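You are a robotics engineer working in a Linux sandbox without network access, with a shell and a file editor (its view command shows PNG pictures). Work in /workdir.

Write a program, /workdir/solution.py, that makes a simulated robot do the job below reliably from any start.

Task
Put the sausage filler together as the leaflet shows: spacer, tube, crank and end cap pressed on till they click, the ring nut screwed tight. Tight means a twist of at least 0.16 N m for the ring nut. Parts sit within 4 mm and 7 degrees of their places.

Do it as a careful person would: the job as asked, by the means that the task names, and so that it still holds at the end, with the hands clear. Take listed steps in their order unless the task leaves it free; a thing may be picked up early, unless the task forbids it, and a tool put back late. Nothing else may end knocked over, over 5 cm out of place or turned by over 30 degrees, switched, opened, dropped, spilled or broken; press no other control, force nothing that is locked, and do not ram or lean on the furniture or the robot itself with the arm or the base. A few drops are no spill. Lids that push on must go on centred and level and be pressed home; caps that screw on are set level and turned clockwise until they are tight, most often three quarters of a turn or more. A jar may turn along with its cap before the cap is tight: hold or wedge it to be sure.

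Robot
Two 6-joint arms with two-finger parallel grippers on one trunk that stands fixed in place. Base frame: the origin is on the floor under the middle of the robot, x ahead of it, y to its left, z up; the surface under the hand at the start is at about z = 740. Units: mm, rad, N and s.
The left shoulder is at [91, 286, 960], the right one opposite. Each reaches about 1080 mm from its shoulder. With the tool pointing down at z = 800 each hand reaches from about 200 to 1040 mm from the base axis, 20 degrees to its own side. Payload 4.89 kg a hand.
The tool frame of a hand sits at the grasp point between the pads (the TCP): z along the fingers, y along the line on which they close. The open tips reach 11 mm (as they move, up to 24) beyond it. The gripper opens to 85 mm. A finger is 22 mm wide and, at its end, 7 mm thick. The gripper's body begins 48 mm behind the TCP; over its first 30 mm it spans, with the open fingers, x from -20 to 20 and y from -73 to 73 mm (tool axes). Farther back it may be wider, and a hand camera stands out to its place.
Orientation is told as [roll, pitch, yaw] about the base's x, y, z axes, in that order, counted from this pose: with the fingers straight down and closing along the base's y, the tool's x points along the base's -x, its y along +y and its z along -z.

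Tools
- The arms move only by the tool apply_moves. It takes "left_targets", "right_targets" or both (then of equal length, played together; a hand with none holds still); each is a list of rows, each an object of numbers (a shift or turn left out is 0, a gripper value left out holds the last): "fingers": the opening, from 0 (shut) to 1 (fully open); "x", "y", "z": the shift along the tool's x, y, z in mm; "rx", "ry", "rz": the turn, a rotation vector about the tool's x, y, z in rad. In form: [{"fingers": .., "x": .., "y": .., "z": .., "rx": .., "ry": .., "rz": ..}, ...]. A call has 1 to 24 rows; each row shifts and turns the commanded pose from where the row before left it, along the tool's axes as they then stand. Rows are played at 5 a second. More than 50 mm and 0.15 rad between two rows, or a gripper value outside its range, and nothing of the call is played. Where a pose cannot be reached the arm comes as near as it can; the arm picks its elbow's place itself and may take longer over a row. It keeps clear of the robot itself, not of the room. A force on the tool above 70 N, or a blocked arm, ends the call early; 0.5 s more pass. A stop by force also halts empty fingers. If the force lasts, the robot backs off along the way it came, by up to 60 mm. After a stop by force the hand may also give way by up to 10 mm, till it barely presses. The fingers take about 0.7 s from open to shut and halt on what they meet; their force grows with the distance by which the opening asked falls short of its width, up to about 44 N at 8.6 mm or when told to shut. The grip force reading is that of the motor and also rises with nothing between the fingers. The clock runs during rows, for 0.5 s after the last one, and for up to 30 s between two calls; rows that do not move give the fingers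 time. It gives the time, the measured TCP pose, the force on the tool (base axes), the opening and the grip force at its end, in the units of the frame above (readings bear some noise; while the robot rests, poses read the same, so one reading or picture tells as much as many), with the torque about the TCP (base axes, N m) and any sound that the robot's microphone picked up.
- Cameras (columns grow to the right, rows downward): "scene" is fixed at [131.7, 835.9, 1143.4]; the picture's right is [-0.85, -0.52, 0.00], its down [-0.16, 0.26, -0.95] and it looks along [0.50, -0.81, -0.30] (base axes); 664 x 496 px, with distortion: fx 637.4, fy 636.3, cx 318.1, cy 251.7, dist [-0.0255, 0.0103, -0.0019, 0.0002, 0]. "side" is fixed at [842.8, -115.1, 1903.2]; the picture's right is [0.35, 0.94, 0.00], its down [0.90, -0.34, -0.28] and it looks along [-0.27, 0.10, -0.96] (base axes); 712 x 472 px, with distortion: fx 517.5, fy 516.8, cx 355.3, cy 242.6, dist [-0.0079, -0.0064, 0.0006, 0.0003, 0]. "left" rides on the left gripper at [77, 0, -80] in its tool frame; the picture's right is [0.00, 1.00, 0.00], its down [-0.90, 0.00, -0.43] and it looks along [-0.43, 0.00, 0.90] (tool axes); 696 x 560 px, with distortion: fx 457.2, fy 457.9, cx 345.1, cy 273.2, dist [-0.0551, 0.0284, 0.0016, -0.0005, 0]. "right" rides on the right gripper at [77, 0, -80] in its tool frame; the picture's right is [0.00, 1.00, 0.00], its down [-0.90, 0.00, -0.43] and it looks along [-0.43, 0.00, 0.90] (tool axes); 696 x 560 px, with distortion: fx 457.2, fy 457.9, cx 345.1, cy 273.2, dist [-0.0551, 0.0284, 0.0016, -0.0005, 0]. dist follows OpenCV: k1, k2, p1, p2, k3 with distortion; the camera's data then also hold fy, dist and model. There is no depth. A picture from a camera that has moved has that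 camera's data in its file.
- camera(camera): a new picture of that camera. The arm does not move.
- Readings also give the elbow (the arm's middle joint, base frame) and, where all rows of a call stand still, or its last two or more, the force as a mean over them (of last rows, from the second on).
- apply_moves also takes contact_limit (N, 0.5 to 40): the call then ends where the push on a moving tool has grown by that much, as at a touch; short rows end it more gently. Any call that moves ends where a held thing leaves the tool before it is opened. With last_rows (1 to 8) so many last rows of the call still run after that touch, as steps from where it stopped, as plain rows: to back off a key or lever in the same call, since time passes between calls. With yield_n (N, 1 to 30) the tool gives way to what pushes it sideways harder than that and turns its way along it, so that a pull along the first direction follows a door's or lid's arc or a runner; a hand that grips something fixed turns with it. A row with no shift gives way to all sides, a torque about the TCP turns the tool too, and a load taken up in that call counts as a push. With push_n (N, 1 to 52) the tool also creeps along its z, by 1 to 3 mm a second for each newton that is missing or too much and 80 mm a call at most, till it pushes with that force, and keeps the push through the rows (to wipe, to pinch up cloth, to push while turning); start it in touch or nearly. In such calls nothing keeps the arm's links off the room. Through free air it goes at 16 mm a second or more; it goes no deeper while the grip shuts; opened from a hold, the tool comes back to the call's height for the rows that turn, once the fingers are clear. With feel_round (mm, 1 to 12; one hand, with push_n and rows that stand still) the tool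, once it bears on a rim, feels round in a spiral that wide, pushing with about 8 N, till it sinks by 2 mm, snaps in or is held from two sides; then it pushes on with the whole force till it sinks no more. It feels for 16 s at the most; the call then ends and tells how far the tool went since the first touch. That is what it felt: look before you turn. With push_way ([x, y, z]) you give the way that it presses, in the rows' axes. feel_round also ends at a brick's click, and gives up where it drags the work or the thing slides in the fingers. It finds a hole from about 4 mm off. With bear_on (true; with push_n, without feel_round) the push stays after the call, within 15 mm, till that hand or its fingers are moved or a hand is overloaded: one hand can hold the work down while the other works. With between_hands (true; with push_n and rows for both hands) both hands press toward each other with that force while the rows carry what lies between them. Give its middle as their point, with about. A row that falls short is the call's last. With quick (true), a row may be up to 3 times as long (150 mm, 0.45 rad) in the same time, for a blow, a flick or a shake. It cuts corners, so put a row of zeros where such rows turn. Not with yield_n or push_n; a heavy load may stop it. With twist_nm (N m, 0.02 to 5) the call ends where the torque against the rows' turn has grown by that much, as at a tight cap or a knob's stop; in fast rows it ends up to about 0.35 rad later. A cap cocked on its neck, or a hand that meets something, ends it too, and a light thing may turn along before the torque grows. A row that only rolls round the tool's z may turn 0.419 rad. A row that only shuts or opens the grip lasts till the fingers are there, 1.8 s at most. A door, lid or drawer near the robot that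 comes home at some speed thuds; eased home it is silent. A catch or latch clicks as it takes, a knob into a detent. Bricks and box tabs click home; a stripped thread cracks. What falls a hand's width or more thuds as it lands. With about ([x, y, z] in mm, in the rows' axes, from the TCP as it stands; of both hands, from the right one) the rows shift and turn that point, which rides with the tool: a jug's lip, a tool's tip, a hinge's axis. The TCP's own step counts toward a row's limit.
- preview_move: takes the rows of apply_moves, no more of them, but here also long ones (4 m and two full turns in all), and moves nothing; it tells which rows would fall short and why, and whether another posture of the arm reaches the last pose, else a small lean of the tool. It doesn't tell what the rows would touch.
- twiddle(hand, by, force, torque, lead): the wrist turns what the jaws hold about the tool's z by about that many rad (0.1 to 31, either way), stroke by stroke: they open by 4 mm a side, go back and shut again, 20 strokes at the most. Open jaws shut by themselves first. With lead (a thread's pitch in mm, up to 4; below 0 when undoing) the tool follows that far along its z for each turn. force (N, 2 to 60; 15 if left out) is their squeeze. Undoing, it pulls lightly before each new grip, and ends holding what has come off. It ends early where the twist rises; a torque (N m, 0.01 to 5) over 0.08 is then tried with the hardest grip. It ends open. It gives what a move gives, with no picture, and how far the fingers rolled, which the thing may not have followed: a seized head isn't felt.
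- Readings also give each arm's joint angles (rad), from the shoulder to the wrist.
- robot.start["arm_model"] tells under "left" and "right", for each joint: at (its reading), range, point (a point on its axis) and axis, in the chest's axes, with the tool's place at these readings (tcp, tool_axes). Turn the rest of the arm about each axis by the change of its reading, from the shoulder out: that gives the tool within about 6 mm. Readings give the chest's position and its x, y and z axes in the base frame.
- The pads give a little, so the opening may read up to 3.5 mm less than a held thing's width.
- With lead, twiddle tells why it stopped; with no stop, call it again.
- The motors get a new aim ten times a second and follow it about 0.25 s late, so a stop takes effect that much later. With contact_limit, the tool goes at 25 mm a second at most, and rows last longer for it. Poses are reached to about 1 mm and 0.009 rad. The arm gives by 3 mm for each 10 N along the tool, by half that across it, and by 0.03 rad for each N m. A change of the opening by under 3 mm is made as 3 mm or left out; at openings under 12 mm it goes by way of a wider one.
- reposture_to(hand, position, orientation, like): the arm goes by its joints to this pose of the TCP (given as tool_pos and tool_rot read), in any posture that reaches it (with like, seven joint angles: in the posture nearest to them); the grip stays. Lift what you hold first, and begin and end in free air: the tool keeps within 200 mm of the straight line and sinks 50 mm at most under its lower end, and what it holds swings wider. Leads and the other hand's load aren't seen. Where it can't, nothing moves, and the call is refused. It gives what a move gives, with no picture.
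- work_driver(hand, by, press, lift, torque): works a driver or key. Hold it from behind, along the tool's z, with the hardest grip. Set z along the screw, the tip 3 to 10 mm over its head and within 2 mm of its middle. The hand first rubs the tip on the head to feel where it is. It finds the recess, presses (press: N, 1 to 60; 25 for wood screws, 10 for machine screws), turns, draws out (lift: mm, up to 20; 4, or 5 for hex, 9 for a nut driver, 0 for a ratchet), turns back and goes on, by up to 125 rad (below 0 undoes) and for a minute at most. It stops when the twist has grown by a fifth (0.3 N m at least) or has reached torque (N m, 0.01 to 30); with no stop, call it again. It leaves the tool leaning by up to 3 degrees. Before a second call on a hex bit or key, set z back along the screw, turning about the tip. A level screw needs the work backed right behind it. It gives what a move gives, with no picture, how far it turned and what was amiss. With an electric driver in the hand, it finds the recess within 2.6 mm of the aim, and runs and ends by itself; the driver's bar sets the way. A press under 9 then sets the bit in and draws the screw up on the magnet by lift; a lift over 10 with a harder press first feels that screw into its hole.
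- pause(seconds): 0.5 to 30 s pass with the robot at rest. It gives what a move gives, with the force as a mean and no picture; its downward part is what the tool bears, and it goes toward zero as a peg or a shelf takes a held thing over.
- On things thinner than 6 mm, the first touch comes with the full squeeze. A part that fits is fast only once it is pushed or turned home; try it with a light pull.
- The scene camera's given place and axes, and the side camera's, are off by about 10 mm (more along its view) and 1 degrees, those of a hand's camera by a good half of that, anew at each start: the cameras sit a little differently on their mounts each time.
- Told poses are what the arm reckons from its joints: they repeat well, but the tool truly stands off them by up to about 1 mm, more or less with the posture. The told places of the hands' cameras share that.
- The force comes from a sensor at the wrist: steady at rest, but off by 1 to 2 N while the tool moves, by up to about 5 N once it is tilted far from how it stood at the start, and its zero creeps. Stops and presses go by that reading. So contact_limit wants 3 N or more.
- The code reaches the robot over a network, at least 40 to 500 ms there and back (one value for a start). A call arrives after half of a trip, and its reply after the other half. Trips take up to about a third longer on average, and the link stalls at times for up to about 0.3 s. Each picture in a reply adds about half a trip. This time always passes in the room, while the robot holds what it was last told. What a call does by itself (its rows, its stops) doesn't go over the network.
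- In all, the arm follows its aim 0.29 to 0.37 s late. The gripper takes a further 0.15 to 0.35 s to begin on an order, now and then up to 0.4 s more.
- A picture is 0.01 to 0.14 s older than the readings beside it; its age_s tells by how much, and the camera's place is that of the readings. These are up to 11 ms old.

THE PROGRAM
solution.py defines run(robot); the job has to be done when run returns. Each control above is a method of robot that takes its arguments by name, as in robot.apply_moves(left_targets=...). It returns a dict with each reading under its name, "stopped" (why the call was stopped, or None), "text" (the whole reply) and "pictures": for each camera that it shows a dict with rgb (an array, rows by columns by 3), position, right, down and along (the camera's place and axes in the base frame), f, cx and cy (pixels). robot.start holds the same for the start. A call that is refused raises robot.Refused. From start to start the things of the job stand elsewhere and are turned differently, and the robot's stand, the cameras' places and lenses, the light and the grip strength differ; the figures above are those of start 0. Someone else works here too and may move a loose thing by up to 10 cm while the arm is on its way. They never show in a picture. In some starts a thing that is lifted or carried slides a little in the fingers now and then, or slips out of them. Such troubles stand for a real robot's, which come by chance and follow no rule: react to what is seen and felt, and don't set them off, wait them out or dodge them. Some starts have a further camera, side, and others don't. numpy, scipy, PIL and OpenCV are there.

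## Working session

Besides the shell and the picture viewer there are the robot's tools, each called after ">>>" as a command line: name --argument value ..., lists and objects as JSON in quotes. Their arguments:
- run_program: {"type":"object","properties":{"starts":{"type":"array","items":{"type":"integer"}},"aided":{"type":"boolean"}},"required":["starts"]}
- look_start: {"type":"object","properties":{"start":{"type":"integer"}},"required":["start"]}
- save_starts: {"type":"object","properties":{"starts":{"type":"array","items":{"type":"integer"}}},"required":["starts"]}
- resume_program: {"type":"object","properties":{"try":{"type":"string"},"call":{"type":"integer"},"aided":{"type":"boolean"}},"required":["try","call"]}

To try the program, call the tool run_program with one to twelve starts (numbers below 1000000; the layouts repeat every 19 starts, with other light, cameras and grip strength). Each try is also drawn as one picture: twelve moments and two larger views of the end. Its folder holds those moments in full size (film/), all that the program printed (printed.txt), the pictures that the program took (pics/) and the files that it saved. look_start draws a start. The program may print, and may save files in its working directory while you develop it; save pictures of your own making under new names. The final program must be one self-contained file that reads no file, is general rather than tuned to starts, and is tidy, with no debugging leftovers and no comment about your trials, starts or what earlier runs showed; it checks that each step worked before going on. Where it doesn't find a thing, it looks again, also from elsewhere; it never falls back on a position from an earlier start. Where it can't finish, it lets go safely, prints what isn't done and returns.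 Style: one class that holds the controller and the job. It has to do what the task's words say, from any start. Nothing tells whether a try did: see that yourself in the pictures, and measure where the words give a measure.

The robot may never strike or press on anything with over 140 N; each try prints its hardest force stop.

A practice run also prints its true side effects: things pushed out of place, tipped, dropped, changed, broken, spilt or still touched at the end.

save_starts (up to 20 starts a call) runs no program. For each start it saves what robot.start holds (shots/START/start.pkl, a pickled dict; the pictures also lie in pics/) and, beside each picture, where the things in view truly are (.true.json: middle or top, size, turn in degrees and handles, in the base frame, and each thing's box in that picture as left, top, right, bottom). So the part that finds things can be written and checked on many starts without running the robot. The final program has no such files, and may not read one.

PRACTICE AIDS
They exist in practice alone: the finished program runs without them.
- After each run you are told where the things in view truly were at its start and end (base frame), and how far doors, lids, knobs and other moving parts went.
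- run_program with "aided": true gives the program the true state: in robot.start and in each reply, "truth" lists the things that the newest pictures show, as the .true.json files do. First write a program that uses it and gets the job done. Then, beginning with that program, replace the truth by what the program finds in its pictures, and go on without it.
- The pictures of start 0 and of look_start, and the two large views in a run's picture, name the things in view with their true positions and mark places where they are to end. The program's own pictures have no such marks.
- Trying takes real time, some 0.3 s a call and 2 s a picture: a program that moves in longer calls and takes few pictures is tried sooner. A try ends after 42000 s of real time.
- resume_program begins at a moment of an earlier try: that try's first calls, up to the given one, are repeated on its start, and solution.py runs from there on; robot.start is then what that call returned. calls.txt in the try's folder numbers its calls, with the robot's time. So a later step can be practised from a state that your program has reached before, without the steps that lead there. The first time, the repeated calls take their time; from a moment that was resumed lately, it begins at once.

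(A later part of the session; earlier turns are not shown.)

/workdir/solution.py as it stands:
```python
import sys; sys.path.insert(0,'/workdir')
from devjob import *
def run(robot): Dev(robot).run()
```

```bash
cd /workdir; awk '/saved lock pin/{f=1} /saved auger/{f=0} f' runs/072_start119/log.txt | grep -v "^  fit" | cut -c1-190 | head -22; echo; awk '/saved spacer/{f=1} /saved tube/{f=0} f' runs/072_start119/log.txt | cut -c1-170 | head -70
```

```text
== saved lock pin call 132 t 290.5
#132 t290 PUT_ON auger
#132 t290 FETCH auger
#132 t290 TAKE left auger
  #139 t305.6 l 9 {'contact_limit': 7} [781.6, 242.0, 804.7] F [0.5, 1.4, 2.1] T [-0.13, -0.02, -0.09] w 50.4 stopped in row 6 (left hand): CONTACT 
!! Trouble: the fingers did not get round the auger.
#142 t310 FIND auger
#142 t310 SURVEY left
#152 t326 FIND_TUMBLED auger left
  spot0 auger 0.53(878,466,768 t66) 0.53(877,466,769 t66) 0.52(878,467,768 t66) 0.51(879,468,767 t67) 0.43(880,452,757 t90) 5s
  spot1 auger 0.73(795,220,767 t90) 0.73(795,220,767 t90) 0.66(794,220,767 t90) 0.60(794,220,767 t90) 0.60(794,220,767 t90) 3s
  found auger [795.19 220.28 767.  ] z [-0.09  1.    0.  ]
  truth auger [795.0, 221.0, 767.0] yaw 5.0 tilt 90 [749.0, 785.0]
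#160 t346 FIND tube
#160 t346 SURVEY left
#170 t367 FIND_TUMBLED tube left
  spot2 tube 0.83(724,211,761 t101) 0.83(724,211,761 t101) 0.83(724,211,761 t101) 0.83(724,211,761 t101) 0.82(724,210,761 t101) 4s
  spot3 tube 0.83(725,211,761 t101) 0.83(725,211,761 t101) 0.83(725,211,761 t101) 0.83(725,211,761 t101) 0.83(725,211,761 t101) 4s
  found tube [724.58 210.76 760.88] z [ 0.24 -0.95 -0.19]
  truth tube [724.0, 211.0, 761.0] yaw 12.0 tilt 101 [727.0, 794.0]
#178 t386 PUT_ON auger
#178 t386 FETCH auger

== saved spacer call 245 t 537.1
#245 t537 PUT_ON tube
#246 t542 FETCH tube
#246 t542 TAKE left tube
  fit198 tube share 0.79 d [-0.76  0.24  0.18] [-0.11 -0.03  0.03] mid [723.82 211.   761.06] swell 0.001 0.1s
  fit199 tube share 0.78 d [ 0.11 -0.3  -0.7 ] [ 0.01  0.01 -0.07] mid [723.92 210.7  760.18] swell 0.003 0.2s
  width 26.9
#256 t564 OFFER tube
  fit200 tube share 0.77 d [ 0.49  0.28 -0.92] [-0.01 -1.75  0.75] mid [620.28  34.7  918.36] swell 0.004 0.1s
  fit201 filler share 0.82 d [0.01 0.09 0.45] [-0.07  0.1   0.29] mid [660.74 -28.84 874.12] swell 0.001 0.2s
#263 t582 SLIDE tube
  #264 t583.7 l 10 {'contact_limit': 6} [653.3, 47.0, 879.1] F [-0.2, 4.7, 2.9] T [-0.11, 0.18, -0.18] w 25.2 stopped in row 6 (left hand): CONTACT 
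  #267 t589.1 l 8 {'contact_limit': 6} [653.0, 47.1, 879.1] F [-0.1, 4.4, 1.1] T [-0.1, 0.05, -0.18] w 25.2 stopped in row 5 (left hand): CONTACT 
  #269 t592.2 l 7 {'contact_limit': 6} [653.5, 47.1, 881.0] F [-1.0, 2.6, -0.5] T [0.02, -0.02, -0.13] w 25.2 stopped in row 4 (left hand): CONTACT 
  #271 t595.4 l 8 {'contact_limit': 6} [653.5, 47.3, 878.9] F [-0.4, 3.6, 2.3] T [-0.15, -0.01, -0.19] w 25.2 stopped in row 4 (left hand): CONTACT 
  #273 t598.1 l 8 {'contact_limit': 6} [654.8, 48.6, 879.3] F [-1.5, 1.0, 1.7] T [-0.08, 0.01, -0.16] w 25.2 stopped in row 3 (left hand): CONTACT 
  #275 t601.3 l 8 {'contact_limit': 6} [651.9, 47.0, 879.0] F [-0.4, 4.2, 2.8] T [-0.09, 0.0, -0.14] w 25.2 stopped in row 5 (left hand): CONTACT 
  #277 t604.6 l 7 {'contact_limit': 6} [655.0, 47.2, 879.7] F [-1.7, 3.5, 0.2] T [-0.06, 0.01, -0.19] w 25.2 stopped in row 4 (left hand): CONTACT 
  #279 t607.7 l 7 {'contact_limit': 6} [654.8, 47.3, 879.3] F [-3.4, 3.2, 2.2] T [-0.11, 0.03, -0.23] w 25.2 stopped in row 4 (left hand): CONTACT 
  #281 t611.0 l 8 {'contact_limit': 6} [653.3, 47.2, 878.7] F [-0.8, 5.1, 3.6] T [-0.14, 0.08, -0.21] w 25.2 stopped in row 4 (left hand): CONTACT 
  #283 t614.1 l 8 {'contact_limit': 6} [650.9, 46.7, 879.1] F [0.1, 3.3, 2.2] T [0.01, 0.11, -0.07] w 25.2 stopped in row 5 (left hand): CONTACT 
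!! Trouble: the tube does not go on.
#284 t616 PUT_ON tube
#284 t616 OFFER tube
  fit202 tube share 0.48 d [-3.11 -0.25 -0.77] [ 0.    3.46 -0.58] mid [618.11  29.72 920.56] swell -0.004 0.1s
  fit203 tube share 0.79 d [-5.29 -0.16 -0.73] [ 0.03 -1.18 -0.73] mid [618.74  27.53 919.86] swell -0.001 0.0s
  fit204 tube share 0.79 d [-0.06 -0.01  0.06] [-0.  -0.1  0. ] mid [618.78  27.47 919.8 ] swell -0.000 0.0s
  fit205 filler share 0.79 d [ 0.69 -0.28 -0.11] [ 0.07 -0.08  2.02] mid [660.25 -29.5  874.  ] swell 0.002 0.2s
#290 t628 SLIDE tube
  #291 t629.8 l 9 {'contact_limit': 6} [650.7, 54.7, 879.0] F [-0.4, 1.0, 0.6] T [-0.07, 0.0, -0.13] w 24.9 stopped in row 4 (left hand): CONTACT 
  #293 t633.4 l 10 {'contact_limit': 6} [650.9, 49.5, 879.6] F [-0.7, 3.8, 1.7] T [-0.2, -0.01, -0.24] w 24.9 stopped in row 8 (left hand): CONTACT 
  #295 t636.5 l 7 {'contact_limit': 6} [651.3, 49.5, 879.4] F [-0.7, 3.2, 1.9] T [-0.12, 0.0, -0.18] w 24.9 stopped in row 4 (left hand): CONTACT 
  #297 t639.5 l 7 {'contact_limit': 6} [651.3, 49.2, 880.2] F [-0.8, 3.8, 0.6] T [-0.11, 0.05, -0.19] w 24.9 stopped in row 5 (left hand): CONTACT 
  #299 t642.7 l 7 {'contact_limit': 6} [650.5, 49.8, 879.0] F [0.2, 2.3, 4.7] T [-0.14, 0.07, -0.13] w 24.9 stopped in row 4 (left hand): CONTACT 
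  #301 t645.8 l 7 {'contact_limit': 6} [651.9, 49.5, 879.7] F [-1.5, 3.3, 2.3] T [-0.13, 0.07, -0.21] w 24.9 stopped in row 5 (left hand): CONTACT 
  #303 t649.1 l 7 {'contact_limit': 6} [650.2, 49.3, 879.6] F [0.1, 2.6, 2.8] T [-0.12, 0.07, -0.13] w 24.9 stopped in row 5 (left hand): CONTACT 
  #305 t652.4 l 7 {'contact_limit': 6} [652.5, 49.8, 879.9] F [-0.3, 3.5, 1.1] T [-0.06, 0.12, -0.15] w 24.9 stopped in row 5 (left hand): CONTACT 
  #307 t655.5 l 7 {'contact_limit': 6} [651.9, 49.5, 879.4] F [-0.6, 3.2, 2.5] T [-0.16, 0.04, -0.2] w 24.9 stopped in row 5 (left hand): CONTACT 
  gap 6.6
#307 t656 SQUEEZE tube
#307 t656 TOUCH right barrel 0
  #312 t666.7 r 8 {'contact_limit': 6} [658.6, -101.8, 876.9] F [3.1, 1.4, 3.3] T [-0.61, 0.47, 0.21] w 22.4 stopped in row 8 (right hand): CONTACT 
  went 2.4
  #316 t676.1 l 6  [651.4, 48.8, 880.3] F [-2.85, 26.1, 2.78] T [0.18, 0.01, -0.01] w 24.9  {'heard': 'snap'}
  #316 t676.1 r 6  [659.2, -101.1, 876.6] F [1.18, -25.42, 7.06] T [-0.77, 0.44, 0.19] w 19.6  {'heard': 'snap'}
  #318 t680.6 l 6  [651.4, 48.2, 879.9] F [-0.62, 8.62, 0.18] T [-0.12, 0.01, -0.18] w 24.9 stopped in row 5 (right hand): the held thing left the tool 
  #318 t680.6 r 6  [657.3, -102.1, 877.3] F [3.67, -3.39, 1.89] T [-0.62, 0.47, 0.2] w 22.4 stopped in row 5 (right hand): the held thing left the tool 
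#320 t684 RELEASE left
```

```bash
cd /workdir && cp job.py solution.py && rm -rf tmp/src_v6 && cp -r src tmp/src_v6 && cp job.py tmp/final_v6.py
```

```text
(no output)
```

>>> run_program --starts '[124,125,126,127,128,129,130,131]' --aided false

```text
start 124: the program ran to its end; ended at 1149 s after 504 calls; force stops 0; side effects: none; picture: runs/073_start124/film.png
truly, at the start (base frame, mm): filler stand middle [748.0, 111.0, 790.0], turned -134.0 degrees; filler barrel middle [843.0, -140.0, 807.0], turned -91.0 degrees; lock pin middle [668.0, 377.0, 763.0], turned -92.0 degrees; feed auger middle [867.0, 422.0, 767.0], turned -2.0 degrees; thrust collar middle [776.0, -119.0, 749.0], turned 143.0 degrees; feed hopper middle [854.0, -374.0, 764.0], turned 8.0 degrees; meat pusher middle [746.0, -380.0, 785.0], turned 117.0 degrees; star spacer middle [748.0, 549.0, 753.0], turned -48.0 degrees; sausage tube middle [793.0, 356.0, 761.0], turned -122.0 degrees; ring nut middle [657.0, 434.0, 759.0], turned 6.0 degrees; hand crank middle [599.0, -268.0, 756.0], turned -64.0 degrees; end cap middle [607.0, -142.0, 753.0], turned 40.0 degrees; green tray middle [763.0, 434.0, 754.0], turned -92.0 degrees; orange tray middle [751.0, -193.0, 755.0], turned -92.0 degrees
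truly, at the end (base frame, mm): filler stand middle [659.0, 55.0, 790.0], turned -90.0 degrees; filler barrel middle [659.0, 51.0, 875.0], turned -89.0 degrees; lock pin middle [651.0, 55.0, 823.0], turned -89.0 degrees; feed auger middle [659.0, 36.0, 867.0], turned 0.0 degrees; thrust collar middle [660.0, 0.0, 866.0], turned 0.0 degrees; feed hopper middle [659.0, 47.0, 944.0], turned 53.0 degrees; meat pusher middle [658.0, 47.0, 943.0], turned 141.0 degrees; star spacer middle [659.0, 97.0, 868.0], turned 0.0 degrees; sausage tube middle [658.0, 135.0, 868.0], turned -180.0 degrees; ring nut middle [659.0, 98.0, 868.0], turned -180.0 degrees; hand crank middle [661.0, -36.0, 831.0], turned 1.0 degrees; end cap middle [660.0, -28.0, 867.0], turned -180.0 degrees; green tray middle [763.0, 435.0, 754.0], turned -92.0 degrees; orange tray middle [751.0, -193.0, 755.0], turned -92.0 degrees
Trouble: the tube is not where it was.
The filler is put together.

start 125: the program ran to its end; ended at 1107 s after 521 calls; force stops 0; side effects: none; picture: runs/073_start125/film.png
truly, at the start (base frame, mm): filler stand middle [690.0, 88.0, 790.0], turned 110.0 degrees; filler barrel middle [797.0, -149.0, 807.0], turned -89.0 degrees; lock pin middle [610.0, 324.0, 763.0], turned -85.0 degrees; feed auger middle [802.0, 394.0, 767.0], turned 5.0 degrees; thrust collar middle [562.0, -290.0, 749.0], turned -141.0 degrees; feed hopper middle [726.0, -269.0, 768.0], turned 163.0 degrees; meat pusher middle [613.0, -355.0, 785.0], turned 145.0 degrees; star spacer middle [722.0, 430.0, 752.0], turned -27.0 degrees; sausage tube middle [729.0, 334.0, 761.0], turned -98.0 degrees; ring nut middle [620.0, 417.0, 759.0], turned -60.0 degrees; hand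 crank middle [592.0, -111.0, 756.0], turned -178.0 degrees; end cap middle [578.0, -241.0, 753.0], turned 88.0 degrees; green tray middle [697.0, 393.0, 754.0], turned -85.0 degrees; orange tray middle [707.0, -205.0, 755.0], turned -90.0 degrees
truly, at the end (base frame, mm): filler stand middle [660.0, 47.0, 790.0], turned -89.0 degrees; filler barrel middle [660.0, 43.0, 875.0], turned -87.0 degrees; lock pin middle [652.0, 46.0, 823.0], turned -91.0 degrees; feed auger middle [661.0, 28.0, 867.0], turned 1.0 degrees; thrust collar middle [661.0, -8.0, 866.0], turned 1.0 degrees; feed hopper middle [661.0, 38.0, 944.0], turned 180.0 degrees; meat pusher middle [661.0, 39.0, 943.0], turned -179.0 degrees; star spacer middle [660.0, 89.0, 868.0], turned -179.0 degrees; sausage tube middle [659.0, 127.0, 868.0], turned -179.0 degrees; ring nut middle [660.0, 90.0, 868.0], turned -179.0 degrees; hand crank middle [662.0, -44.0, 831.0], turned 1.0 degrees; end cap middle [661.0, -36.0, 867.0], turned -180.0 degrees; green tray middle [696.0, 393.0, 754.0], turned -85.0 degrees; orange tray middle [707.0, -205.0, 755.0], turned -90.0 degrees
Trouble: the tube is not where it was.
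The filler is put together.

start 126: the program ran to its end; ended at 1073 s after 492 calls; force stops 0; side effects: none; picture: runs/073_start126/film.png
truly, at the start (base frame, mm): filler stand middle [659.0, -23.0, 790.0], turned 43.0 degrees; filler barrel middle [796.0, -226.0, 807.0], turned -88.0 degrees; lock pin middle [599.0, 230.0, 763.0], turned -91.0 degrees; feed auger middle [798.0, 276.0, 767.0], turned -1.0 degrees; thrust collar middle [567.0, -367.0, 749.0], turned 143.0 degrees; feed hopper middle [804.0, -464.0, 764.0], turned 56.0 degrees; meat pusher middle [674.0, -371.0, 789.0], turned 172.0 degrees; star spacer middle [710.0, 320.0, 752.0], turned 79.0 degrees; sausage tube middle [697.0, 222.0, 782.0], turned -91.0 degrees; ring nut middle [693.0, 478.0, 755.0], turned -142.0 degrees; hand crank middle [648.0, -285.0, 756.0], turned 27.0 degrees; end cap middle [674.0, -452.0, 749.0], turned -129.0 degrees; green tray middle [693.0, 287.0, 754.0], turned -91.0 degrees; orange tray middle [706.0, -284.0, 755.0], turned -89.0 degrees
truly, at the end (base frame, mm): filler stand middle [661.0, 0.0, 790.0], turned -90.0 degrees; filler barrel middle [662.0, -4.0, 875.0], turned -88.0 degrees; lock pin middle [654.0, 0.0, 823.0], turned -92.0 degrees; feed auger middle [662.0, -19.0, 867.0], turned 0.0 degrees; thrust collar middle [662.0, -55.0, 866.0], turned 180.0 degrees; feed hopper middle [662.0, -9.0, 944.0], turned 90.0 degrees; meat pusher middle [662.0, -8.0, 943.0], turned -161.0 degrees; star spacer middle [662.0, 43.0, 868.0], turned 180.0 degrees; sausage tube middle [662.0, 81.0, 868.0], turned 0.0 degrees; ring nut middle [662.0, 43.0, 868.0], turned 0.0 degrees; hand crank middle [662.0, -90.0, 831.0],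 turned 0.0 degrees; end cap middle [662.0, -83.0, 867.0], turned 0.0 degrees; green tray middle [693.0, 288.0, 754.0], turned -92.0 degrees; orange tray middle [706.0, -284.0, 755.0], turned -89.0 degrees
Trouble: the stand has slipped out of the fingers.
The filler is put together.

start 127: the program ran to its end; ended at 1117 s after 509 calls; force stops 0; side effects: none; picture: runs/073_start127/film.png
truly, at the start (base frame, mm): filler stand middle [550.0, -39.0, 790.0], turned -100.0 degrees; filler barrel middle [747.0, -249.0, 807.0], turned -89.0 degrees; lock pin middle [541.0, 282.0, 763.0], turned -92.0 degrees; feed auger middle [740.0, 326.0, 767.0], turned -2.0 degrees; thrust collar middle [580.0, -392.0, 749.0], turned -93.0 degrees; feed hopper middle [736.0, -470.0, 764.0], turned 179.0 degrees; meat pusher middle [587.0, -485.0, 785.0], turned 98.0 degrees; star spacer middle [635.0, 373.0, 752.0], turned 0.0 degrees; sausage tube middle [661.0, 307.0, 761.0], turned 74.0 degrees; ring nut middle [546.0, 366.0, 759.0], turned 134.0 degrees; hand crank middle [658.0, -224.0, 756.0], turned 96.0 degrees; end cap middle [602.0, -268.0, 753.0], turned -52.0 degrees; green tray middle [636.0, 339.0, 754.0], turned -92.0 degrees; orange tray middle [657.0, -305.0, 755.0], turned -90.0 degrees
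truly, at the end (base frame, mm): filler stand middle [658.0, -1.0, 790.0], turned -90.0 degrees; filler barrel middle [659.0, -6.0, 875.0], turned -89.0 degrees; lock pin middle [651.0, -2.0, 823.0], turned -92.0 degrees; feed auger middle [659.0, -20.0, 867.0], turned 0.0 degrees; thrust collar middle [659.0, -56.0, 866.0], turned 0.0 degrees; feed hopper middle [660.0, -11.0, 944.0], turned -151.0 degrees; meat pusher middle [660.0, -11.0, 943.0], turned 142.0 degrees; star spacer middle [659.0, 41.0, 868.0], turned -180.0 degrees; sausage tube middle [659.0, 79.0, 868.0], turned 0.0 degrees; ring nut middle [659.0, 41.0, 868.0], turned 0.0 degrees; hand crank middle [657.0, -92.0, 831.0], turned -180.0 degrees; end cap middle [659.0, -85.0, 867.0], turned 180.0 degrees; green tray middle [636.0, 339.0, 754.0], turned -92.0 degrees; orange tray middle [657.0, -305.0, 755.0], turned -90.0 degrees
Trouble: the tube is not where it was.
The filler is put together.

start 128: the program ran to its end; ended at 1022 s after 465 calls; force stops 0; side effects: none; picture: runs/073_start128/film.png
truly, at the start (base frame, mm): filler stand middle [765.0, 4.0, 790.0], turned -109.0 degrees; filler barrel middle [832.0, -218.0, 807.0], turned -82.0 degrees; lock pin middle [662.0, 268.0, 763.0], turned -83.0 degrees; feed auger middle [853.0, 341.0, 767.0], turned 7.0 degrees; thrust collar middle [754.0, -384.0, 749.0], turned 4.0 degrees; feed hopper middle [840.0, -486.0, 764.0], turned -165.0 degrees; meat pusher middle [736.0, -455.0, 785.0], turned -94.0 degrees; star spacer middle [723.0, 436.0, 752.0], turned 38.0 degrees; sausage tube middle [830.0, 444.0, 764.0], turned 106.0 degrees; ring nut middle [620.0, 349.0, 759.0], turned 176.0 degrees;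 hand crank middle [721.0, -263.0, 774.0], turned -83.0 degrees; end cap middle [606.0, -357.0, 753.0], turned -77.0 degrees; orange tray middle [749.0, -284.0, 755.0], turned -83.0 degrees; green tray middle [748.0, 338.0, 754.0], turned -83.0 degrees
truly, at the end (base frame, mm): filler stand middle [661.0, -1.0, 790.0], turned -90.0 degrees; filler barrel middle [661.0, -6.0, 875.0], turned -88.0 degrees; lock pin middle [653.0, -2.0, 823.0], turned -90.0 degrees; feed auger middle [662.0, -21.0, 867.0], turned 0.0 degrees; thrust collar middle [662.0, -57.0, 866.0], turned 0.0 degrees; feed hopper middle [661.0, -11.0, 944.0], turned -150.0 degrees; meat pusher middle [661.0, -10.0, 943.0], turned -70.0 degrees; star spacer middle [661.0, 41.0, 868.0], turned 180.0 degrees; sausage tube middle [661.0, 79.0, 868.0], turned 180.0 degrees; ring nut middle [661.0, 41.0, 868.0], turned 0.0 degrees; hand crank middle [663.0, -92.0, 831.0], turned 0.0 degrees; end cap middle [662.0, -85.0, 867.0], turned 0.0 degrees; green tray middle [748.0, 338.0, 754.0], turned -83.0 degrees; orange tray middle [749.0, -284.0, 755.0], turned -83.0 degrees
The filler is put together.

start 129: the program ran to its end; ended at 1102 s after 485 calls; force stops 0; side effects: none; picture: runs/073_start129/film.png
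truly, at the start (base frame, mm): filler stand middle [651.0, 34.0, 790.0], turned -78.0 degrees; filler barrel middle [782.0, -187.0, 807.0], turned -88.0 degrees; lock pin middle [599.0, 332.0, 763.0], turned -93.0 degrees; feed auger middle [799.0, 373.0, 767.0], turned -3.0 degrees; thrust collar middle [635.0, -403.0, 745.0], turned 6.0 degrees; feed hopper middle [789.0, -311.0, 768.0], turned -89.0 degrees; meat pusher middle [582.0, -292.0, 789.0], turned -14.0 degrees; star spacer middle [772.0, 488.0, 752.0], turned -12.0 degrees; sausage tube middle [711.0, 337.0, 761.0], turned -111.0 degrees; ring nut middle [608.0, 419.0, 759.0], turned 168.0 degrees; hand crank middle [603.0, -168.0, 756.0], turned -165.0 degrees; end cap middle [588.0, -427.0, 749.0], turned 174.0 degrees; green tray middle [695.0, 387.0, 754.0], turned -93.0 degrees; orange tray middle [693.0, -245.0, 755.0], turned -89.0 degrees
truly, at the end (base frame, mm): filler stand middle [660.0, 4.0, 790.0], turned -90.0 degrees; filler barrel middle [660.0, 0.0, 875.0], turned -87.0 degrees; lock pin middle [652.0, 4.0, 823.0], turned -91.0 degrees; feed auger middle [660.0, -15.0, 867.0], turned 0.0 degrees; thrust collar middle [660.0, -51.0, 866.0], turned 180.0 degrees; feed hopper middle [660.0, -5.0, 944.0], turned -59.0 degrees; meat pusher middle [661.0, -5.0, 943.0], turned -1.0 degrees; star spacer middle [660.0, 46.0, 868.0], turned 0.0 degrees; sausage tube middle [660.0, 84.0, 868.0], turned 180.0 degrees; ring nut middle [660.0, 47.0, 868.0], turned 0.0 degrees; hand crank middle [664.0, -86.0, 831.0], turned 0.0 degrees; end cap middle [660.0, -79.0, 867.0], turned 0.0 degrees; green tray middle [695.0, 388.0, 754.0], turned -93.0 degrees; orange tray middle [693.0, -245.0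, 755.0], turned -89.0 degrees
Trouble: the tube is not where it was.
The filler is put together.

start 130: the program ran to its end; ended at 1130 s after 500 calls; force stops 0; side effects: none; picture: runs/073_start130/film.png
truly, at the start (base frame, mm): filler stand middle [669.0, -19.0, 790.0], turned -9.0 degrees; filler barrel middle [773.0, -274.0, 807.0], turned -88.0 degrees; lock pin middle [617.0, 180.0, 763.0], turned -91.0 degrees; feed auger middle [815.0, 227.0, 767.0], turned -1.0 degrees; thrust collar middle [616.0, -349.0, 749.0], turned -78.0 degrees; feed hopper middle [740.0, -538.0, 764.0], turned -91.0 degrees; meat pusher middle [594.0, -446.0, 789.0], turned 87.0 degrees; star spacer middle [698.0, 428.0, 748.0], turned 35.0 degrees; sausage tube middle [757.0, 234.0, 761.0], turned -88.0 degrees; ring nut middle [658.0, 294.0, 759.0], turned -82.0 degrees; hand crank middle [550.0, -278.0, 756.0], turned -76.0 degrees; end cap middle [718.0, -313.0, 753.0], turned 142.0 degrees; orange tray middle [684.0, -332.0, 755.0], turned -89.0 degrees; green tray middle [711.0, 238.0, 754.0], turned -91.0 degrees
truly, at the end (base frame, mm): filler stand middle [660.0, -12.0, 790.0], turned -90.0 degrees; filler barrel middle [661.0, -17.0, 875.0], turned -90.0 degrees; lock pin middle [652.0, -13.0, 823.0], turned -89.0 degrees; feed auger middle [661.0, -32.0, 867.0], turned 0.0 degrees; thrust collar middle [661.0, -68.0, 866.0], turned -2.0 degrees; feed hopper middle [661.0, -21.0, 944.0], turned -50.0 degrees; meat pusher middle [661.0, -22.0, 943.0], turned 136.0 degrees; star spacer middle [661.0, 30.0, 868.0], turned -180.0 degrees; sausage tube middle [661.0, 68.0, 868.0], turned 180.0 degrees; ring nut middle [661.0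, 30.0, 868.0], turned 180.0 degrees; hand crank middle [659.0, -103.0, 831.0], turned -177.0 degrees; end cap middle [661.0, -96.0, 867.0], turned 0.0 degrees; orange tray middle [684.0, -332.0, 755.0], turned -89.0 degrees; green tray middle [710.0, 239.0, 754.0], turned -91.0 degrees
Trouble: the tube is not where it was.
The filler is put together.

start 131: the program ran to its end; ended at 1030 s after 475 calls; force stops 0; side effects: none; picture: runs/073_start131/film.png
truly, at the start (base frame, mm): filler stand middle [857.0, 13.0, 790.0], turned -13.0 degrees; filler barrel middle [936.0, -235.0, 807.0], turned -94.0 degrees; lock pin middle [768.0, 245.0, 763.0], turned -88.0 degrees; feed auger middle [964.0, 302.0, 767.0], turned 2.0 degrees; thrust collar middle [779.0, -212.0, 749.0], turned -100.0 degrees; feed hopper middle [923.0, -487.0, 764.0], turned -101.0 degrees; meat pusher middle [707.0, -288.0, 789.0], turned -38.0 degrees; star spacer middle [827.0, 404.0, 752.0], turned -89.0 degrees; sausage tube middle [851.0, 301.0, 761.0], turned -82.0 degrees; ring nut middle [729.0, 312.0, 759.0], turned -135.0 degrees; hand crank middle [841.0, -296.0, 756.0], turned 128.0 degrees; end cap middle [690.0, -375.0, 753.0], turned -61.0 degrees; green tray middle [859.0, 308.0, 754.0], turned -88.0 degrees
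truly, at the end (base frame, mm): filler stand middle [729.0, 0.0, 790.0], turned -90.0 degrees; filler barrel middle [729.0, -5.0, 875.0], turned -89.0 degrees; lock pin middle [721.0, -1.0, 823.0], turned -90.0 degrees; feed auger middle [730.0, -20.0, 867.0], turned 0.0 degrees; thrust collar middle [730.0, -55.0, 866.0], turned -1.0 degrees; feed hopper middle [730.0, -9.0, 944.0], turned -65.0 degrees; meat pusher middle [730.0, -9.0, 943.0], turned -24.0 degrees; star spacer middle [729.0, 42.0, 868.0], turned 0.0 degrees; sausage tube middle [729.0, 80.0, 868.0], turned -180.0 degrees; ring nut middle [729.0, 42.0, 868.0], turned 0.0 degrees; hand crank middle [728.0, -91.0, 831.0], turned 180.0 degrees; end cap middle [730.0, -84.0, 867.0], turned -180.0 degrees
The filler is put together.
```

>>> run_program --starts '[132,133,134,135,136,137,138,139]' --aided false

```text
start 132: the program ran to its end; ended at 1072 s after 475 calls; force stops 0; side effects: none; picture: runs/074_start132/film.png
truly, at the start (base frame, mm): filler stand middle [801.0, -34.0, 790.0], turned -4.0 degrees; filler barrel middle [890.0, -329.0, 807.0], turned -89.0 degrees; lock pin middle [711.0, 127.0, 763.0], turned -90.0 degrees; feed auger middle [909.0, 178.0, 767.0], turned 0.0 degrees; thrust collar middle [720.0, -384.0, 749.0], turned -73.0 degrees; feed hopper middle [915.0, -582.0, 764.0], turned 112.0 degrees; meat pusher middle [692.0, -475.0, 789.0], turned -135.0 degrees; star spacer middle [830.0, 273.0, 752.0], turned -63.0 degrees; sausage tube middle [811.0, 175.0, 761.0], turned 62.0 degrees; ring nut middle [676.0, 213.0, 759.0], turned -82.0 degrees; hand crank middle [718.0, -592.0, 752.0], turned 6.0 degrees; end cap middle [657.0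, -337.0, 753.0], turned -90.0 degrees; orange tray middle [800.0, -385.0, 755.0], turned -90.0 degrees; green tray middle [804.0, 187.0, 754.0], turned -90.0 degrees
truly, at the end (base frame, mm): filler stand middle [683.0, -65.0, 790.0], turned -90.0 degrees; filler barrel middle [683.0, -70.0, 875.0], turned -90.0 degrees; lock pin middle [675.0, -66.0, 823.0], turned -89.0 degrees; feed auger middle [683.0, -85.0, 867.0], turned 0.0 degrees; thrust collar middle [683.0, -120.0, 866.0], turned 179.0 degrees; feed hopper middle [682.0, -74.0, 944.0], turned 160.0 degrees; meat pusher middle [683.0, -75.0, 943.0], turned -85.0 degrees; star spacer middle [683.0, -23.0, 868.0], turned 0.0 degrees; sausage tube middle [683.0, 15.0, 868.0], turned 180.0 degrees; ring nut middle [683.0, -23.0, 868.0], turned 0.0 degrees; hand crank middle [683.0, -156.0, 831.0], turned 0.0 degrees; end cap middle [683.0, -149.0, 867.0], turned 0.0 degrees; orange tray middle [800.0, -385.0, 755.0], turned -90.0 degrees
The filler is put together.

start 133: the program ran to its end; ended at 1098 s after 483 calls; force stops 0; side effects: none; picture: runs/074_start133/film.png
truly, at the start (base frame, mm): filler stand middle [590.0, 46.0, 790.0], turned 91.0 degrees; filler barrel middle [745.0, -235.0, 807.0], turned -86.0 degrees; lock pin middle [549.0, 225.0, 763.0], turned -89.0 degrees; feed auger middle [745.0, 280.0, 767.0], turned 1.0 degrees; thrust collar middle [644.0, -367.0, 749.0], turned -90.0 degrees; feed hopper middle [653.0, -490.0, 764.0], turned -87.0 degrees; meat pusher middle [554.0, -220.0, 789.0], turned -106.0 degrees; star spacer middle [680.0, 475.0, 748.0], turned -104.0 degrees; sausage tube middle [638.0, 261.0, 761.0], turned -138.0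 degrees; ring nut middle [553.0, 385.0, 759.0], turned 109.0 degrees; hand crank middle [640.0, -211.0, 756.0], turned 166.0 degrees; end cap middle [527.0, -381.0, 753.0], turned 144.0 degrees; green tray middle [641.0, 287.0, 754.0], turned -89.0 degrees; orange tray middle [658.0, -295.0, 755.0], turned -87.0 degrees; napkin middle [874.0, 576.0, 765.0], its own corners [[912.0, 621.0, 741.0], [751.0, 593.0, 748.0], [905.0, 506.0, 776.0], [996.0, 531.0, 742.0]], 21% lying open
truly, at the end (base frame, mm): filler stand middle [661.0, 0.0, 790.0], turned -90.0 degrees; filler barrel middle [661.0, -5.0, 875.0], turned -87.0 degrees; lock pin middle [653.0, -1.0, 823.0], turned -90.0 degrees; feed auger middle [661.0, -19.0, 867.0], turned 0.0 degrees; thrust collar middle [662.0, -55.0, 866.0], turned 0.0 degrees; feed hopper middle [661.0, -9.0, 944.0], turned -83.0 degrees; meat pusher middle [662.0, -9.0, 943.0], turned -85.0 degrees; star spacer middle [661.0, 42.0, 868.0], turned 0.0 degrees; sausage tube middle [661.0, 80.0, 868.0], turned -180.0 degrees; ring nut middle [661.0, 42.0, 868.0], turned 0.0 degrees; hand crank middle [665.0, -90.0, 831.0], turned 0.0 degrees; end cap middle [662.0, -83.0, 867.0], turned -180.0 degrees; green tray middle [641.0, 287.0, 754.0], turned -89.0 degrees; orange tray middle [658.0, -295.0, 755.0], turned -87.0 degrees
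Trouble: the tube is not where it was.
The filler is put together.

start 134: the program ran to its end; ended at 1261 s after 514 calls; force stops 0; side effects: none; picture: runs/074_start134/film.png
truly, at the start (base frame, mm): filler stand middle [645.0, 113.0, 790.0], turned 114.0 degrees; filler barrel middle [724.0, -177.0, 807.0], turned -87.0 degrees; lock pin middle [568.0, 395.0, 763.0], turned -93.0 degrees; feed auger middle [768.0, 437.0, 767.0], turned -3.0 degrees; thrust collar middle [552.0, -260.0, 749.0], turned 179.0 degrees; feed hopper middle [739.0, -336.0, 768.0], turned 178.0 degrees; meat pusher middle [494.0, -220.0, 789.0], turned -117.0 degrees; star spacer middle [678.0, 467.0, 752.0], turned -83.0 degrees; sausage tube middle [666.0, 385.0, 782.0], turned -93.0 degrees; ring nut middle [548.0, 498.0, 759.0], turned 18.0 degrees; hand crank middle [605.0, -169.0, 756.0], turned 19.0 degrees; end cap middle [666.0, -212.0, 753.0], turned 15.0 degrees; green tray middle [664.0, 451.0, 754.0], turned -93.0 degrees
truly, at the end (base frame, mm): filler stand middle [661.0, 14.0, 790.0], turned -90.0 degrees; filler barrel middle [661.0, 10.0, 875.0], turned -89.0 degrees; lock pin middle [652.0, 13.0, 823.0], turned -92.0 degrees; feed auger middle [662.0, -5.0, 867.0], turned 0.0 degrees; thrust collar middle [662.0, -41.0, 866.0], turned 0.0 degrees; feed hopper middle [661.0, 5.0, 944.0], turned -155.0 degrees; meat pusher middle [660.0, 5.0, 943.0], turned -171.0 degrees; star spacer middle [661.0, 56.0, 868.0], turned 0.0 degrees; sausage tube middle [661.0, 94.0, 868.0], turned 0.0 degrees; ring nut middle [661.0, 57.0, 868.0], turned 0.0 degrees; hand crank middle [662.0, -77.0, 831.0], turned 177.0 degrees; end cap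 middle [662.0, -70.0, 867.0], turned -180.0 degrees; green tray middle [662.0, 452.0, 754.0], turned -93.0 degrees; orange tray middle [635.0, -236.0, 755.0], turned -88.0 degrees
Trouble: the spacer has slipped out of the fingers.
The filler is put together.

start 135: the program ran to its end; ended at 435 s after 258 calls; force stops 0; side effects: none; picture: runs/074_start135/film.png
truly, at the start (base frame, mm): filler stand middle [793.0, 40.0, 790.0], turned 9.0 degrees; filler barrel middle [852.0, -189.0, 807.0], turned -90.0 degrees; lock pin middle [654.0, 286.0, 763.0], turned -87.0 degrees; feed auger middle [849.0, 347.0, 767.0], turned 3.0 degrees; thrust collar middle [693.0, -424.0, 745.0], turned 66.0 degrees; feed hopper middle [817.0, -334.0, 768.0], turned 174.0 degrees; meat pusher middle [789.0, -194.0, 789.0], turned -85.0 degrees; star spacer middle [728.0, 393.0, 752.0], turned -157.0 degrees; sausage tube middle [614.0, 339.0, 761.0], turned 175.0 degrees; ring nut middle [716.0, 516.0, 755.0], turned 127.0 degrees; hand crank middle [709.0, -194.0, 756.0], turned 89.0 degrees; end cap middle [729.0, -325.0, 753.0], turned 19.0 degrees; orange tray middle [761.0, -242.0, 755.0], turned -92.0 degrees; green tray middle [744.0, 351.0, 754.0], turned -87.0 degrees
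truly, at the end (base frame, mm): filler stand middle [660.0, 9.0, 790.0], turned -90.0 degrees; filler barrel middle [863.0, -261.0, 788.0], turned -62.0 degrees; lock pin middle [654.0, 286.0, 763.0], turned -87.0 degrees; feed auger middle [849.0, 347.0, 767.0], turned 3.0 degrees; thrust collar middle [693.0, -424.0, 745.0], turned 66.0 degrees; feed hopper middle [814.0, -338.0, 768.0], turned 169.0 degrees; meat pusher middle [789.0, -194.0, 789.0], turned -85.0 degrees; star spacer middle [728.0, 393.0, 752.0], turned -157.0 degrees; sausage tube middle [614.0, 339.0, 761.0], turned 175.0 degrees; ring nut middle [716.0, 516.0, 755.0], turned 127.0 degrees; hand crank middle [709.0, -194.0, 756.0], turned 89.0 degrees; end cap middle [729.0, -325.0, 753.0], turned 19.0 degrees; green tray middle [744.0, 351.0, 754.0], turned -87.0 degrees; orange tray middle [761.0, -242.0, 755.0], turned -92.0 degrees
Trouble: the barrel does not go on.
Trouble: the barrel does not go on.
Trouble: the barrel does not go on.
Trouble: the barrel does not go on.
Trouble: the barrel does not go on.
Trouble: the barrel does not go on.
Not done: barrel, lock pin, auger, spacer, tube, ring nut, thrust collar, crank, end cap, hopper, pusher.

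start 136: the program ran to its end; ended at 1104 s after 522 calls; force stops 0; side effects: none; picture: runs/074_start136/film.png
truly, at the start (base frame, mm): filler stand middle [745.0, 71.0, 790.0], turned -36.0 degrees; filler barrel middle [897.0, -199.0, 807.0], turned -89.0 degrees; lock pin middle [721.0, 305.0, 763.0], turned -89.0 degrees; feed auger middle [918.0, 358.0, 767.0], turned 1.0 degrees; thrust collar middle [790.0, -431.0, 745.0], turned 32.0 degrees; feed hopper middle [888.0, -347.0, 768.0], turned -5.0 degrees; meat pusher middle [717.0, -407.0, 785.0], turned 98.0 degrees; star spacer middle [792.0, 519.0, 751.0], turned 136.0 degrees; sausage tube middle [926.0, 468.0, 761.0], turned -23.0 degrees; ring nut middle [686.0, 410.0, 759.0], turned 146.0 degrees; hand crank middle [800.0, -207.0, 756.0], turned -93.0 degrees; end cap middle [741.0, -286.0, 753.0], turned 144.0 degrees; orange tray middle [807.0, -255.0, 755.0], turned -90.0 degrees; green tray middle [813.0, 366.0, 754.0], turned -89.0 degrees
truly, at the end (base frame, mm): filler stand middle [690.0, -1.0, 790.0], turned -90.0 degrees; filler barrel middle [691.0, -6.0, 875.0], turned -89.0 degrees; lock pin middle [683.0, -2.0, 823.0], turned -89.0 degrees; feed auger middle [691.0, -21.0, 867.0], turned 0.0 degrees; thrust collar middle [691.0, -56.0, 866.0], turned 180.0 degrees; feed hopper middle [691.0, -10.0, 944.0], turned 17.0 degrees; meat pusher middle [691.0, -11.0, 943.0], turned 112.0 degrees; star spacer middle [691.0, 41.0, 868.0], turned -3.0 degrees; sausage tube middle [691.0, 79.0, 868.0], turned 0.0 degrees; ring nut middle [691.0, 41.0, 868.0], turned 180.0 degrees; hand crank middle [691.0, -92.0, 831.0], turned 177.0 degrees; end cap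 middle [691.0, -85.0, 867.0], turned 180.0 degrees; green tray middle [813.0, 366.0, 754.0], turned -89.0 degrees; orange tray middle [807.0, -255.0, 755.0], turned -90.0 degrees
Trouble: the tube is not where it was.
The filler is put together.

start 137: the program ran to its end; ended at 980 s after 469 calls; force stops 0; side effects: none; picture: runs/074_start137/film.png
truly, at the start (base frame, mm): filler stand middle [661.0, -1.0, 790.0], turned 6.0 degrees; filler barrel middle [741.0, -242.0, 807.0], turned -91.0 degrees; lock pin middle [569.0, 281.0, 763.0], turned -90.0 degrees; feed auger middle [767.0, 330.0, 767.0], turned 0.0 degrees; thrust collar middle [517.0, -453.0, 745.0], turned -147.0 degrees; feed hopper middle [720.0, -402.0, 768.0], turned 16.0 degrees; meat pusher middle [600.0, -409.0, 789.0], turned 115.0 degrees; star spacer middle [682.0, 448.0, 752.0], turned -84.0 degrees; sausage tube middle [676.0, 341.0, 761.0], turned -144.0 degrees; ring nut middle [582.0, 388.0, 759.0], turned -95.0 degrees; hand crank middle [625.0, -269.0, 774.0], turned -92.0 degrees; end cap middle [574.0, -303.0, 753.0], turned -38.0 degrees; orange tray middle [649.0, -294.0, 755.0], turned -92.0 degrees; green tray middle [662.0, 340.0, 754.0], turned -90.0 degrees
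truly, at the end (base frame, mm): filler stand middle [660.0, 1.0, 790.0], turned -90.0 degrees; filler barrel middle [661.0, -4.0, 875.0], turned -88.0 degrees; lock pin middle [653.0, 0.0, 823.0], turned -90.0 degrees; feed auger middle [661.0, -19.0, 867.0], turned 0.0 degrees; thrust collar middle [661.0, -54.0, 866.0], turned 0.0 degrees; feed hopper middle [661.0, -8.0, 944.0], turned 22.0 degrees; meat pusher middle [661.0, -8.0, 943.0], turned 135.0 degrees; star spacer middle [661.0, 43.0, 868.0], turned 0.0 degrees; sausage tube middle [661.0, 81.0, 868.0], turned 180.0 degrees; ring nut middle [661.0, 43.0, 868.0], turned 0.0 degrees; hand crank middle [662.0, -90.0, 831.0], turned 0.0 degrees; end cap middle [661.0, -83.0, 867.0], turned 0.0 degrees; green tray middle [662.0, 340.0, 754.0], turned -90.0 degrees; orange tray middle [648.0, -294.0, 755.0], turned -92.0 degrees
Trouble: the tube is not where it was.
The filler is put together.

start 138: the program ran to its end; ended at 1183 s after 525 calls; force stops 0; side effects: none; picture: runs/074_start138/film.png
truly, at the start (base frame, mm): filler stand middle [603.0, -58.0, 790.0], turned -177.0 degrees; filler barrel middle [774.0, -320.0, 807.0], turned -85.0 degrees; lock pin middle [604.0, 152.0, 763.0], turned -84.0 degrees; feed auger middle [795.0, 221.0, 767.0], turned 6.0 degrees; thrust collar middle [611.0, -344.0, 749.0], turned 163.0 degrees; feed hopper middle [579.0, -431.0, 768.0], turned 95.0 degrees; meat pusher middle [612.0, -581.0, 785.0], turned -100.0 degrees; star spacer middle [705.0, 324.0, 752.0], turned 69.0 degrees; sausage tube middle [704.0, 204.0, 761.0], turned -62.0 degrees; ring nut middle [610.0, 315.0, 759.0], turned -149.0 degrees; hand crank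 middle [774.0, -582.0, 752.0], turned 178.0 degrees; end cap middle [707.0, -314.0, 753.0], turned 42.0 degrees; green tray middle [690.0, 220.0, 754.0], turned -84.0 degrees; orange tray middle [689.0, -382.0, 755.0], turned -86.0 degrees
truly, at the end (base frame, mm): filler stand middle [661.0, -29.0, 790.0], turned -90.0 degrees; filler barrel middle [661.0, -34.0, 875.0], turned -88.0 degrees; lock pin middle [653.0, -29.0, 823.0], turned -90.0 degrees; feed auger middle [661.0, -48.0, 867.0], turned 0.0 degrees; thrust collar middle [662.0, -84.0, 866.0], turned -180.0 degrees; feed hopper middle [661.0, -37.0, 944.0], turned -120.0 degrees; meat pusher middle [661.0, -38.0, 943.0], turned -44.0 degrees; star spacer middle [661.0, 13.0, 868.0], turned -180.0 degrees; sausage tube middle [660.0, 51.0, 868.0], turned 0.0 degrees; ring nut middle [661.0, 13.0, 868.0], turned 0.0 degrees; hand crank middle [663.0, -120.0, 831.0], turned 1.0 degrees; end cap middle [662.0, -113.0, 867.0], turned -180.0 degrees; orange tray middle [689.0, -382.0, 755.0], turned -86.0 degrees; green tray middle [690.0, 222.0, 754.0], turned -85.0 degrees
Trouble: the tube is not where it was.
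Trouble: the ring nut is not where it was.
The filler is put together.

start 139: the program ran to its end; ended at 1269 s after 514 calls; force stops 0; side effects: none; picture: runs/074_start139/film.png
truly, at the start (base frame, mm): filler stand middle [828.0, -46.0, 790.0], turned -101.0 degrees; filler barrel middle [934.0, -257.0, 807.0], turned -85.0 degrees; lock pin middle [764.0, 195.0, 763.0], turned -90.0 degrees; feed auger middle [961.0, 246.0, 767.0], turned 0.0 degrees; thrust collar middle [699.0, -261.0, 749.0], turned 119.0 degrees; feed hopper middle [907.0, -418.0, 768.0], turned -53.0 degrees; meat pusher middle [810.0, -537.0, 785.0], turned 46.0 degrees; star spacer middle [894.0, 329.0, 752.0], turned -132.0 degrees; sausage tube middle [817.0, 427.0, 757.0], turned 108.0 degrees; ring nut middle [883.0, 229.0, 759.0], turned 115.0 degrees; hand crank middle [805.0, -267.0, 756.0], turned -51.0 degrees; end cap middle [713.0, -340.0, 753.0], turned -18.0 degrees; green tray middle [857.0, 255.0, 754.0], turned -90.0 degrees
truly, at the end (base frame, mm): filler stand middle [732.0, -1.0, 790.0], turned -90.0 degrees; filler barrel middle [733.0, -6.0, 875.0], turned -92.0 degrees; lock pin middle [725.0, -2.0, 823.0], turned -89.0 degrees; feed auger middle [733.0, -20.0, 867.0], turned 0.0 degrees; thrust collar middle [733.0, -56.0, 866.0], turned 0.0 degrees; feed hopper middle [733.0, -10.0, 944.0], turned -18.0 degrees; meat pusher middle [734.0, -10.0, 943.0], turned 67.0 degrees; star spacer middle [733.0, 41.0, 868.0], turned 0.0 degrees; sausage tube middle [732.0, 79.0, 868.0], turned -180.0 degrees; ring nut middle [733.0, 41.0, 868.0], turned -180.0 degrees; hand crank middle [726.0, -91.0, 832.0], turned -180.0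 degrees; end cap middle [733.0, -84.0, 867.0], turned -180.0 degrees
Trouble: the crank has slipped out of the fingers.
The filler is put together.
```

```bash
cd /workdir; cat > tmp/ends.py <<'E'
import glob,cv2,sys,numpy as np
ims=[]
for r in sys.argv[1:]:
  for d in sorted(glob.glob('/workdir/runs/%s_*'%r)):
    im=cv2.imread(sorted(glob.glob(d+'/film/*.png'))[-1]); im=cv2.resize(im,(400,300),interpolation=cv2.INTER_AREA)
    cv2.putText(im,d.split('start')[-1],(5,22),0,.8,(0,255,255),2); ims.append(im)
while len(ims)%4: ims.append(ims[0]*0)
cv2.imwrite('/workdir/tmp/a.png',np.vstack([np.hstack(ims[i:i+4]) for i in range(0,len(ims),4)]))
E
python tmp/ends.py 073 074
```

```text
(no output)
```

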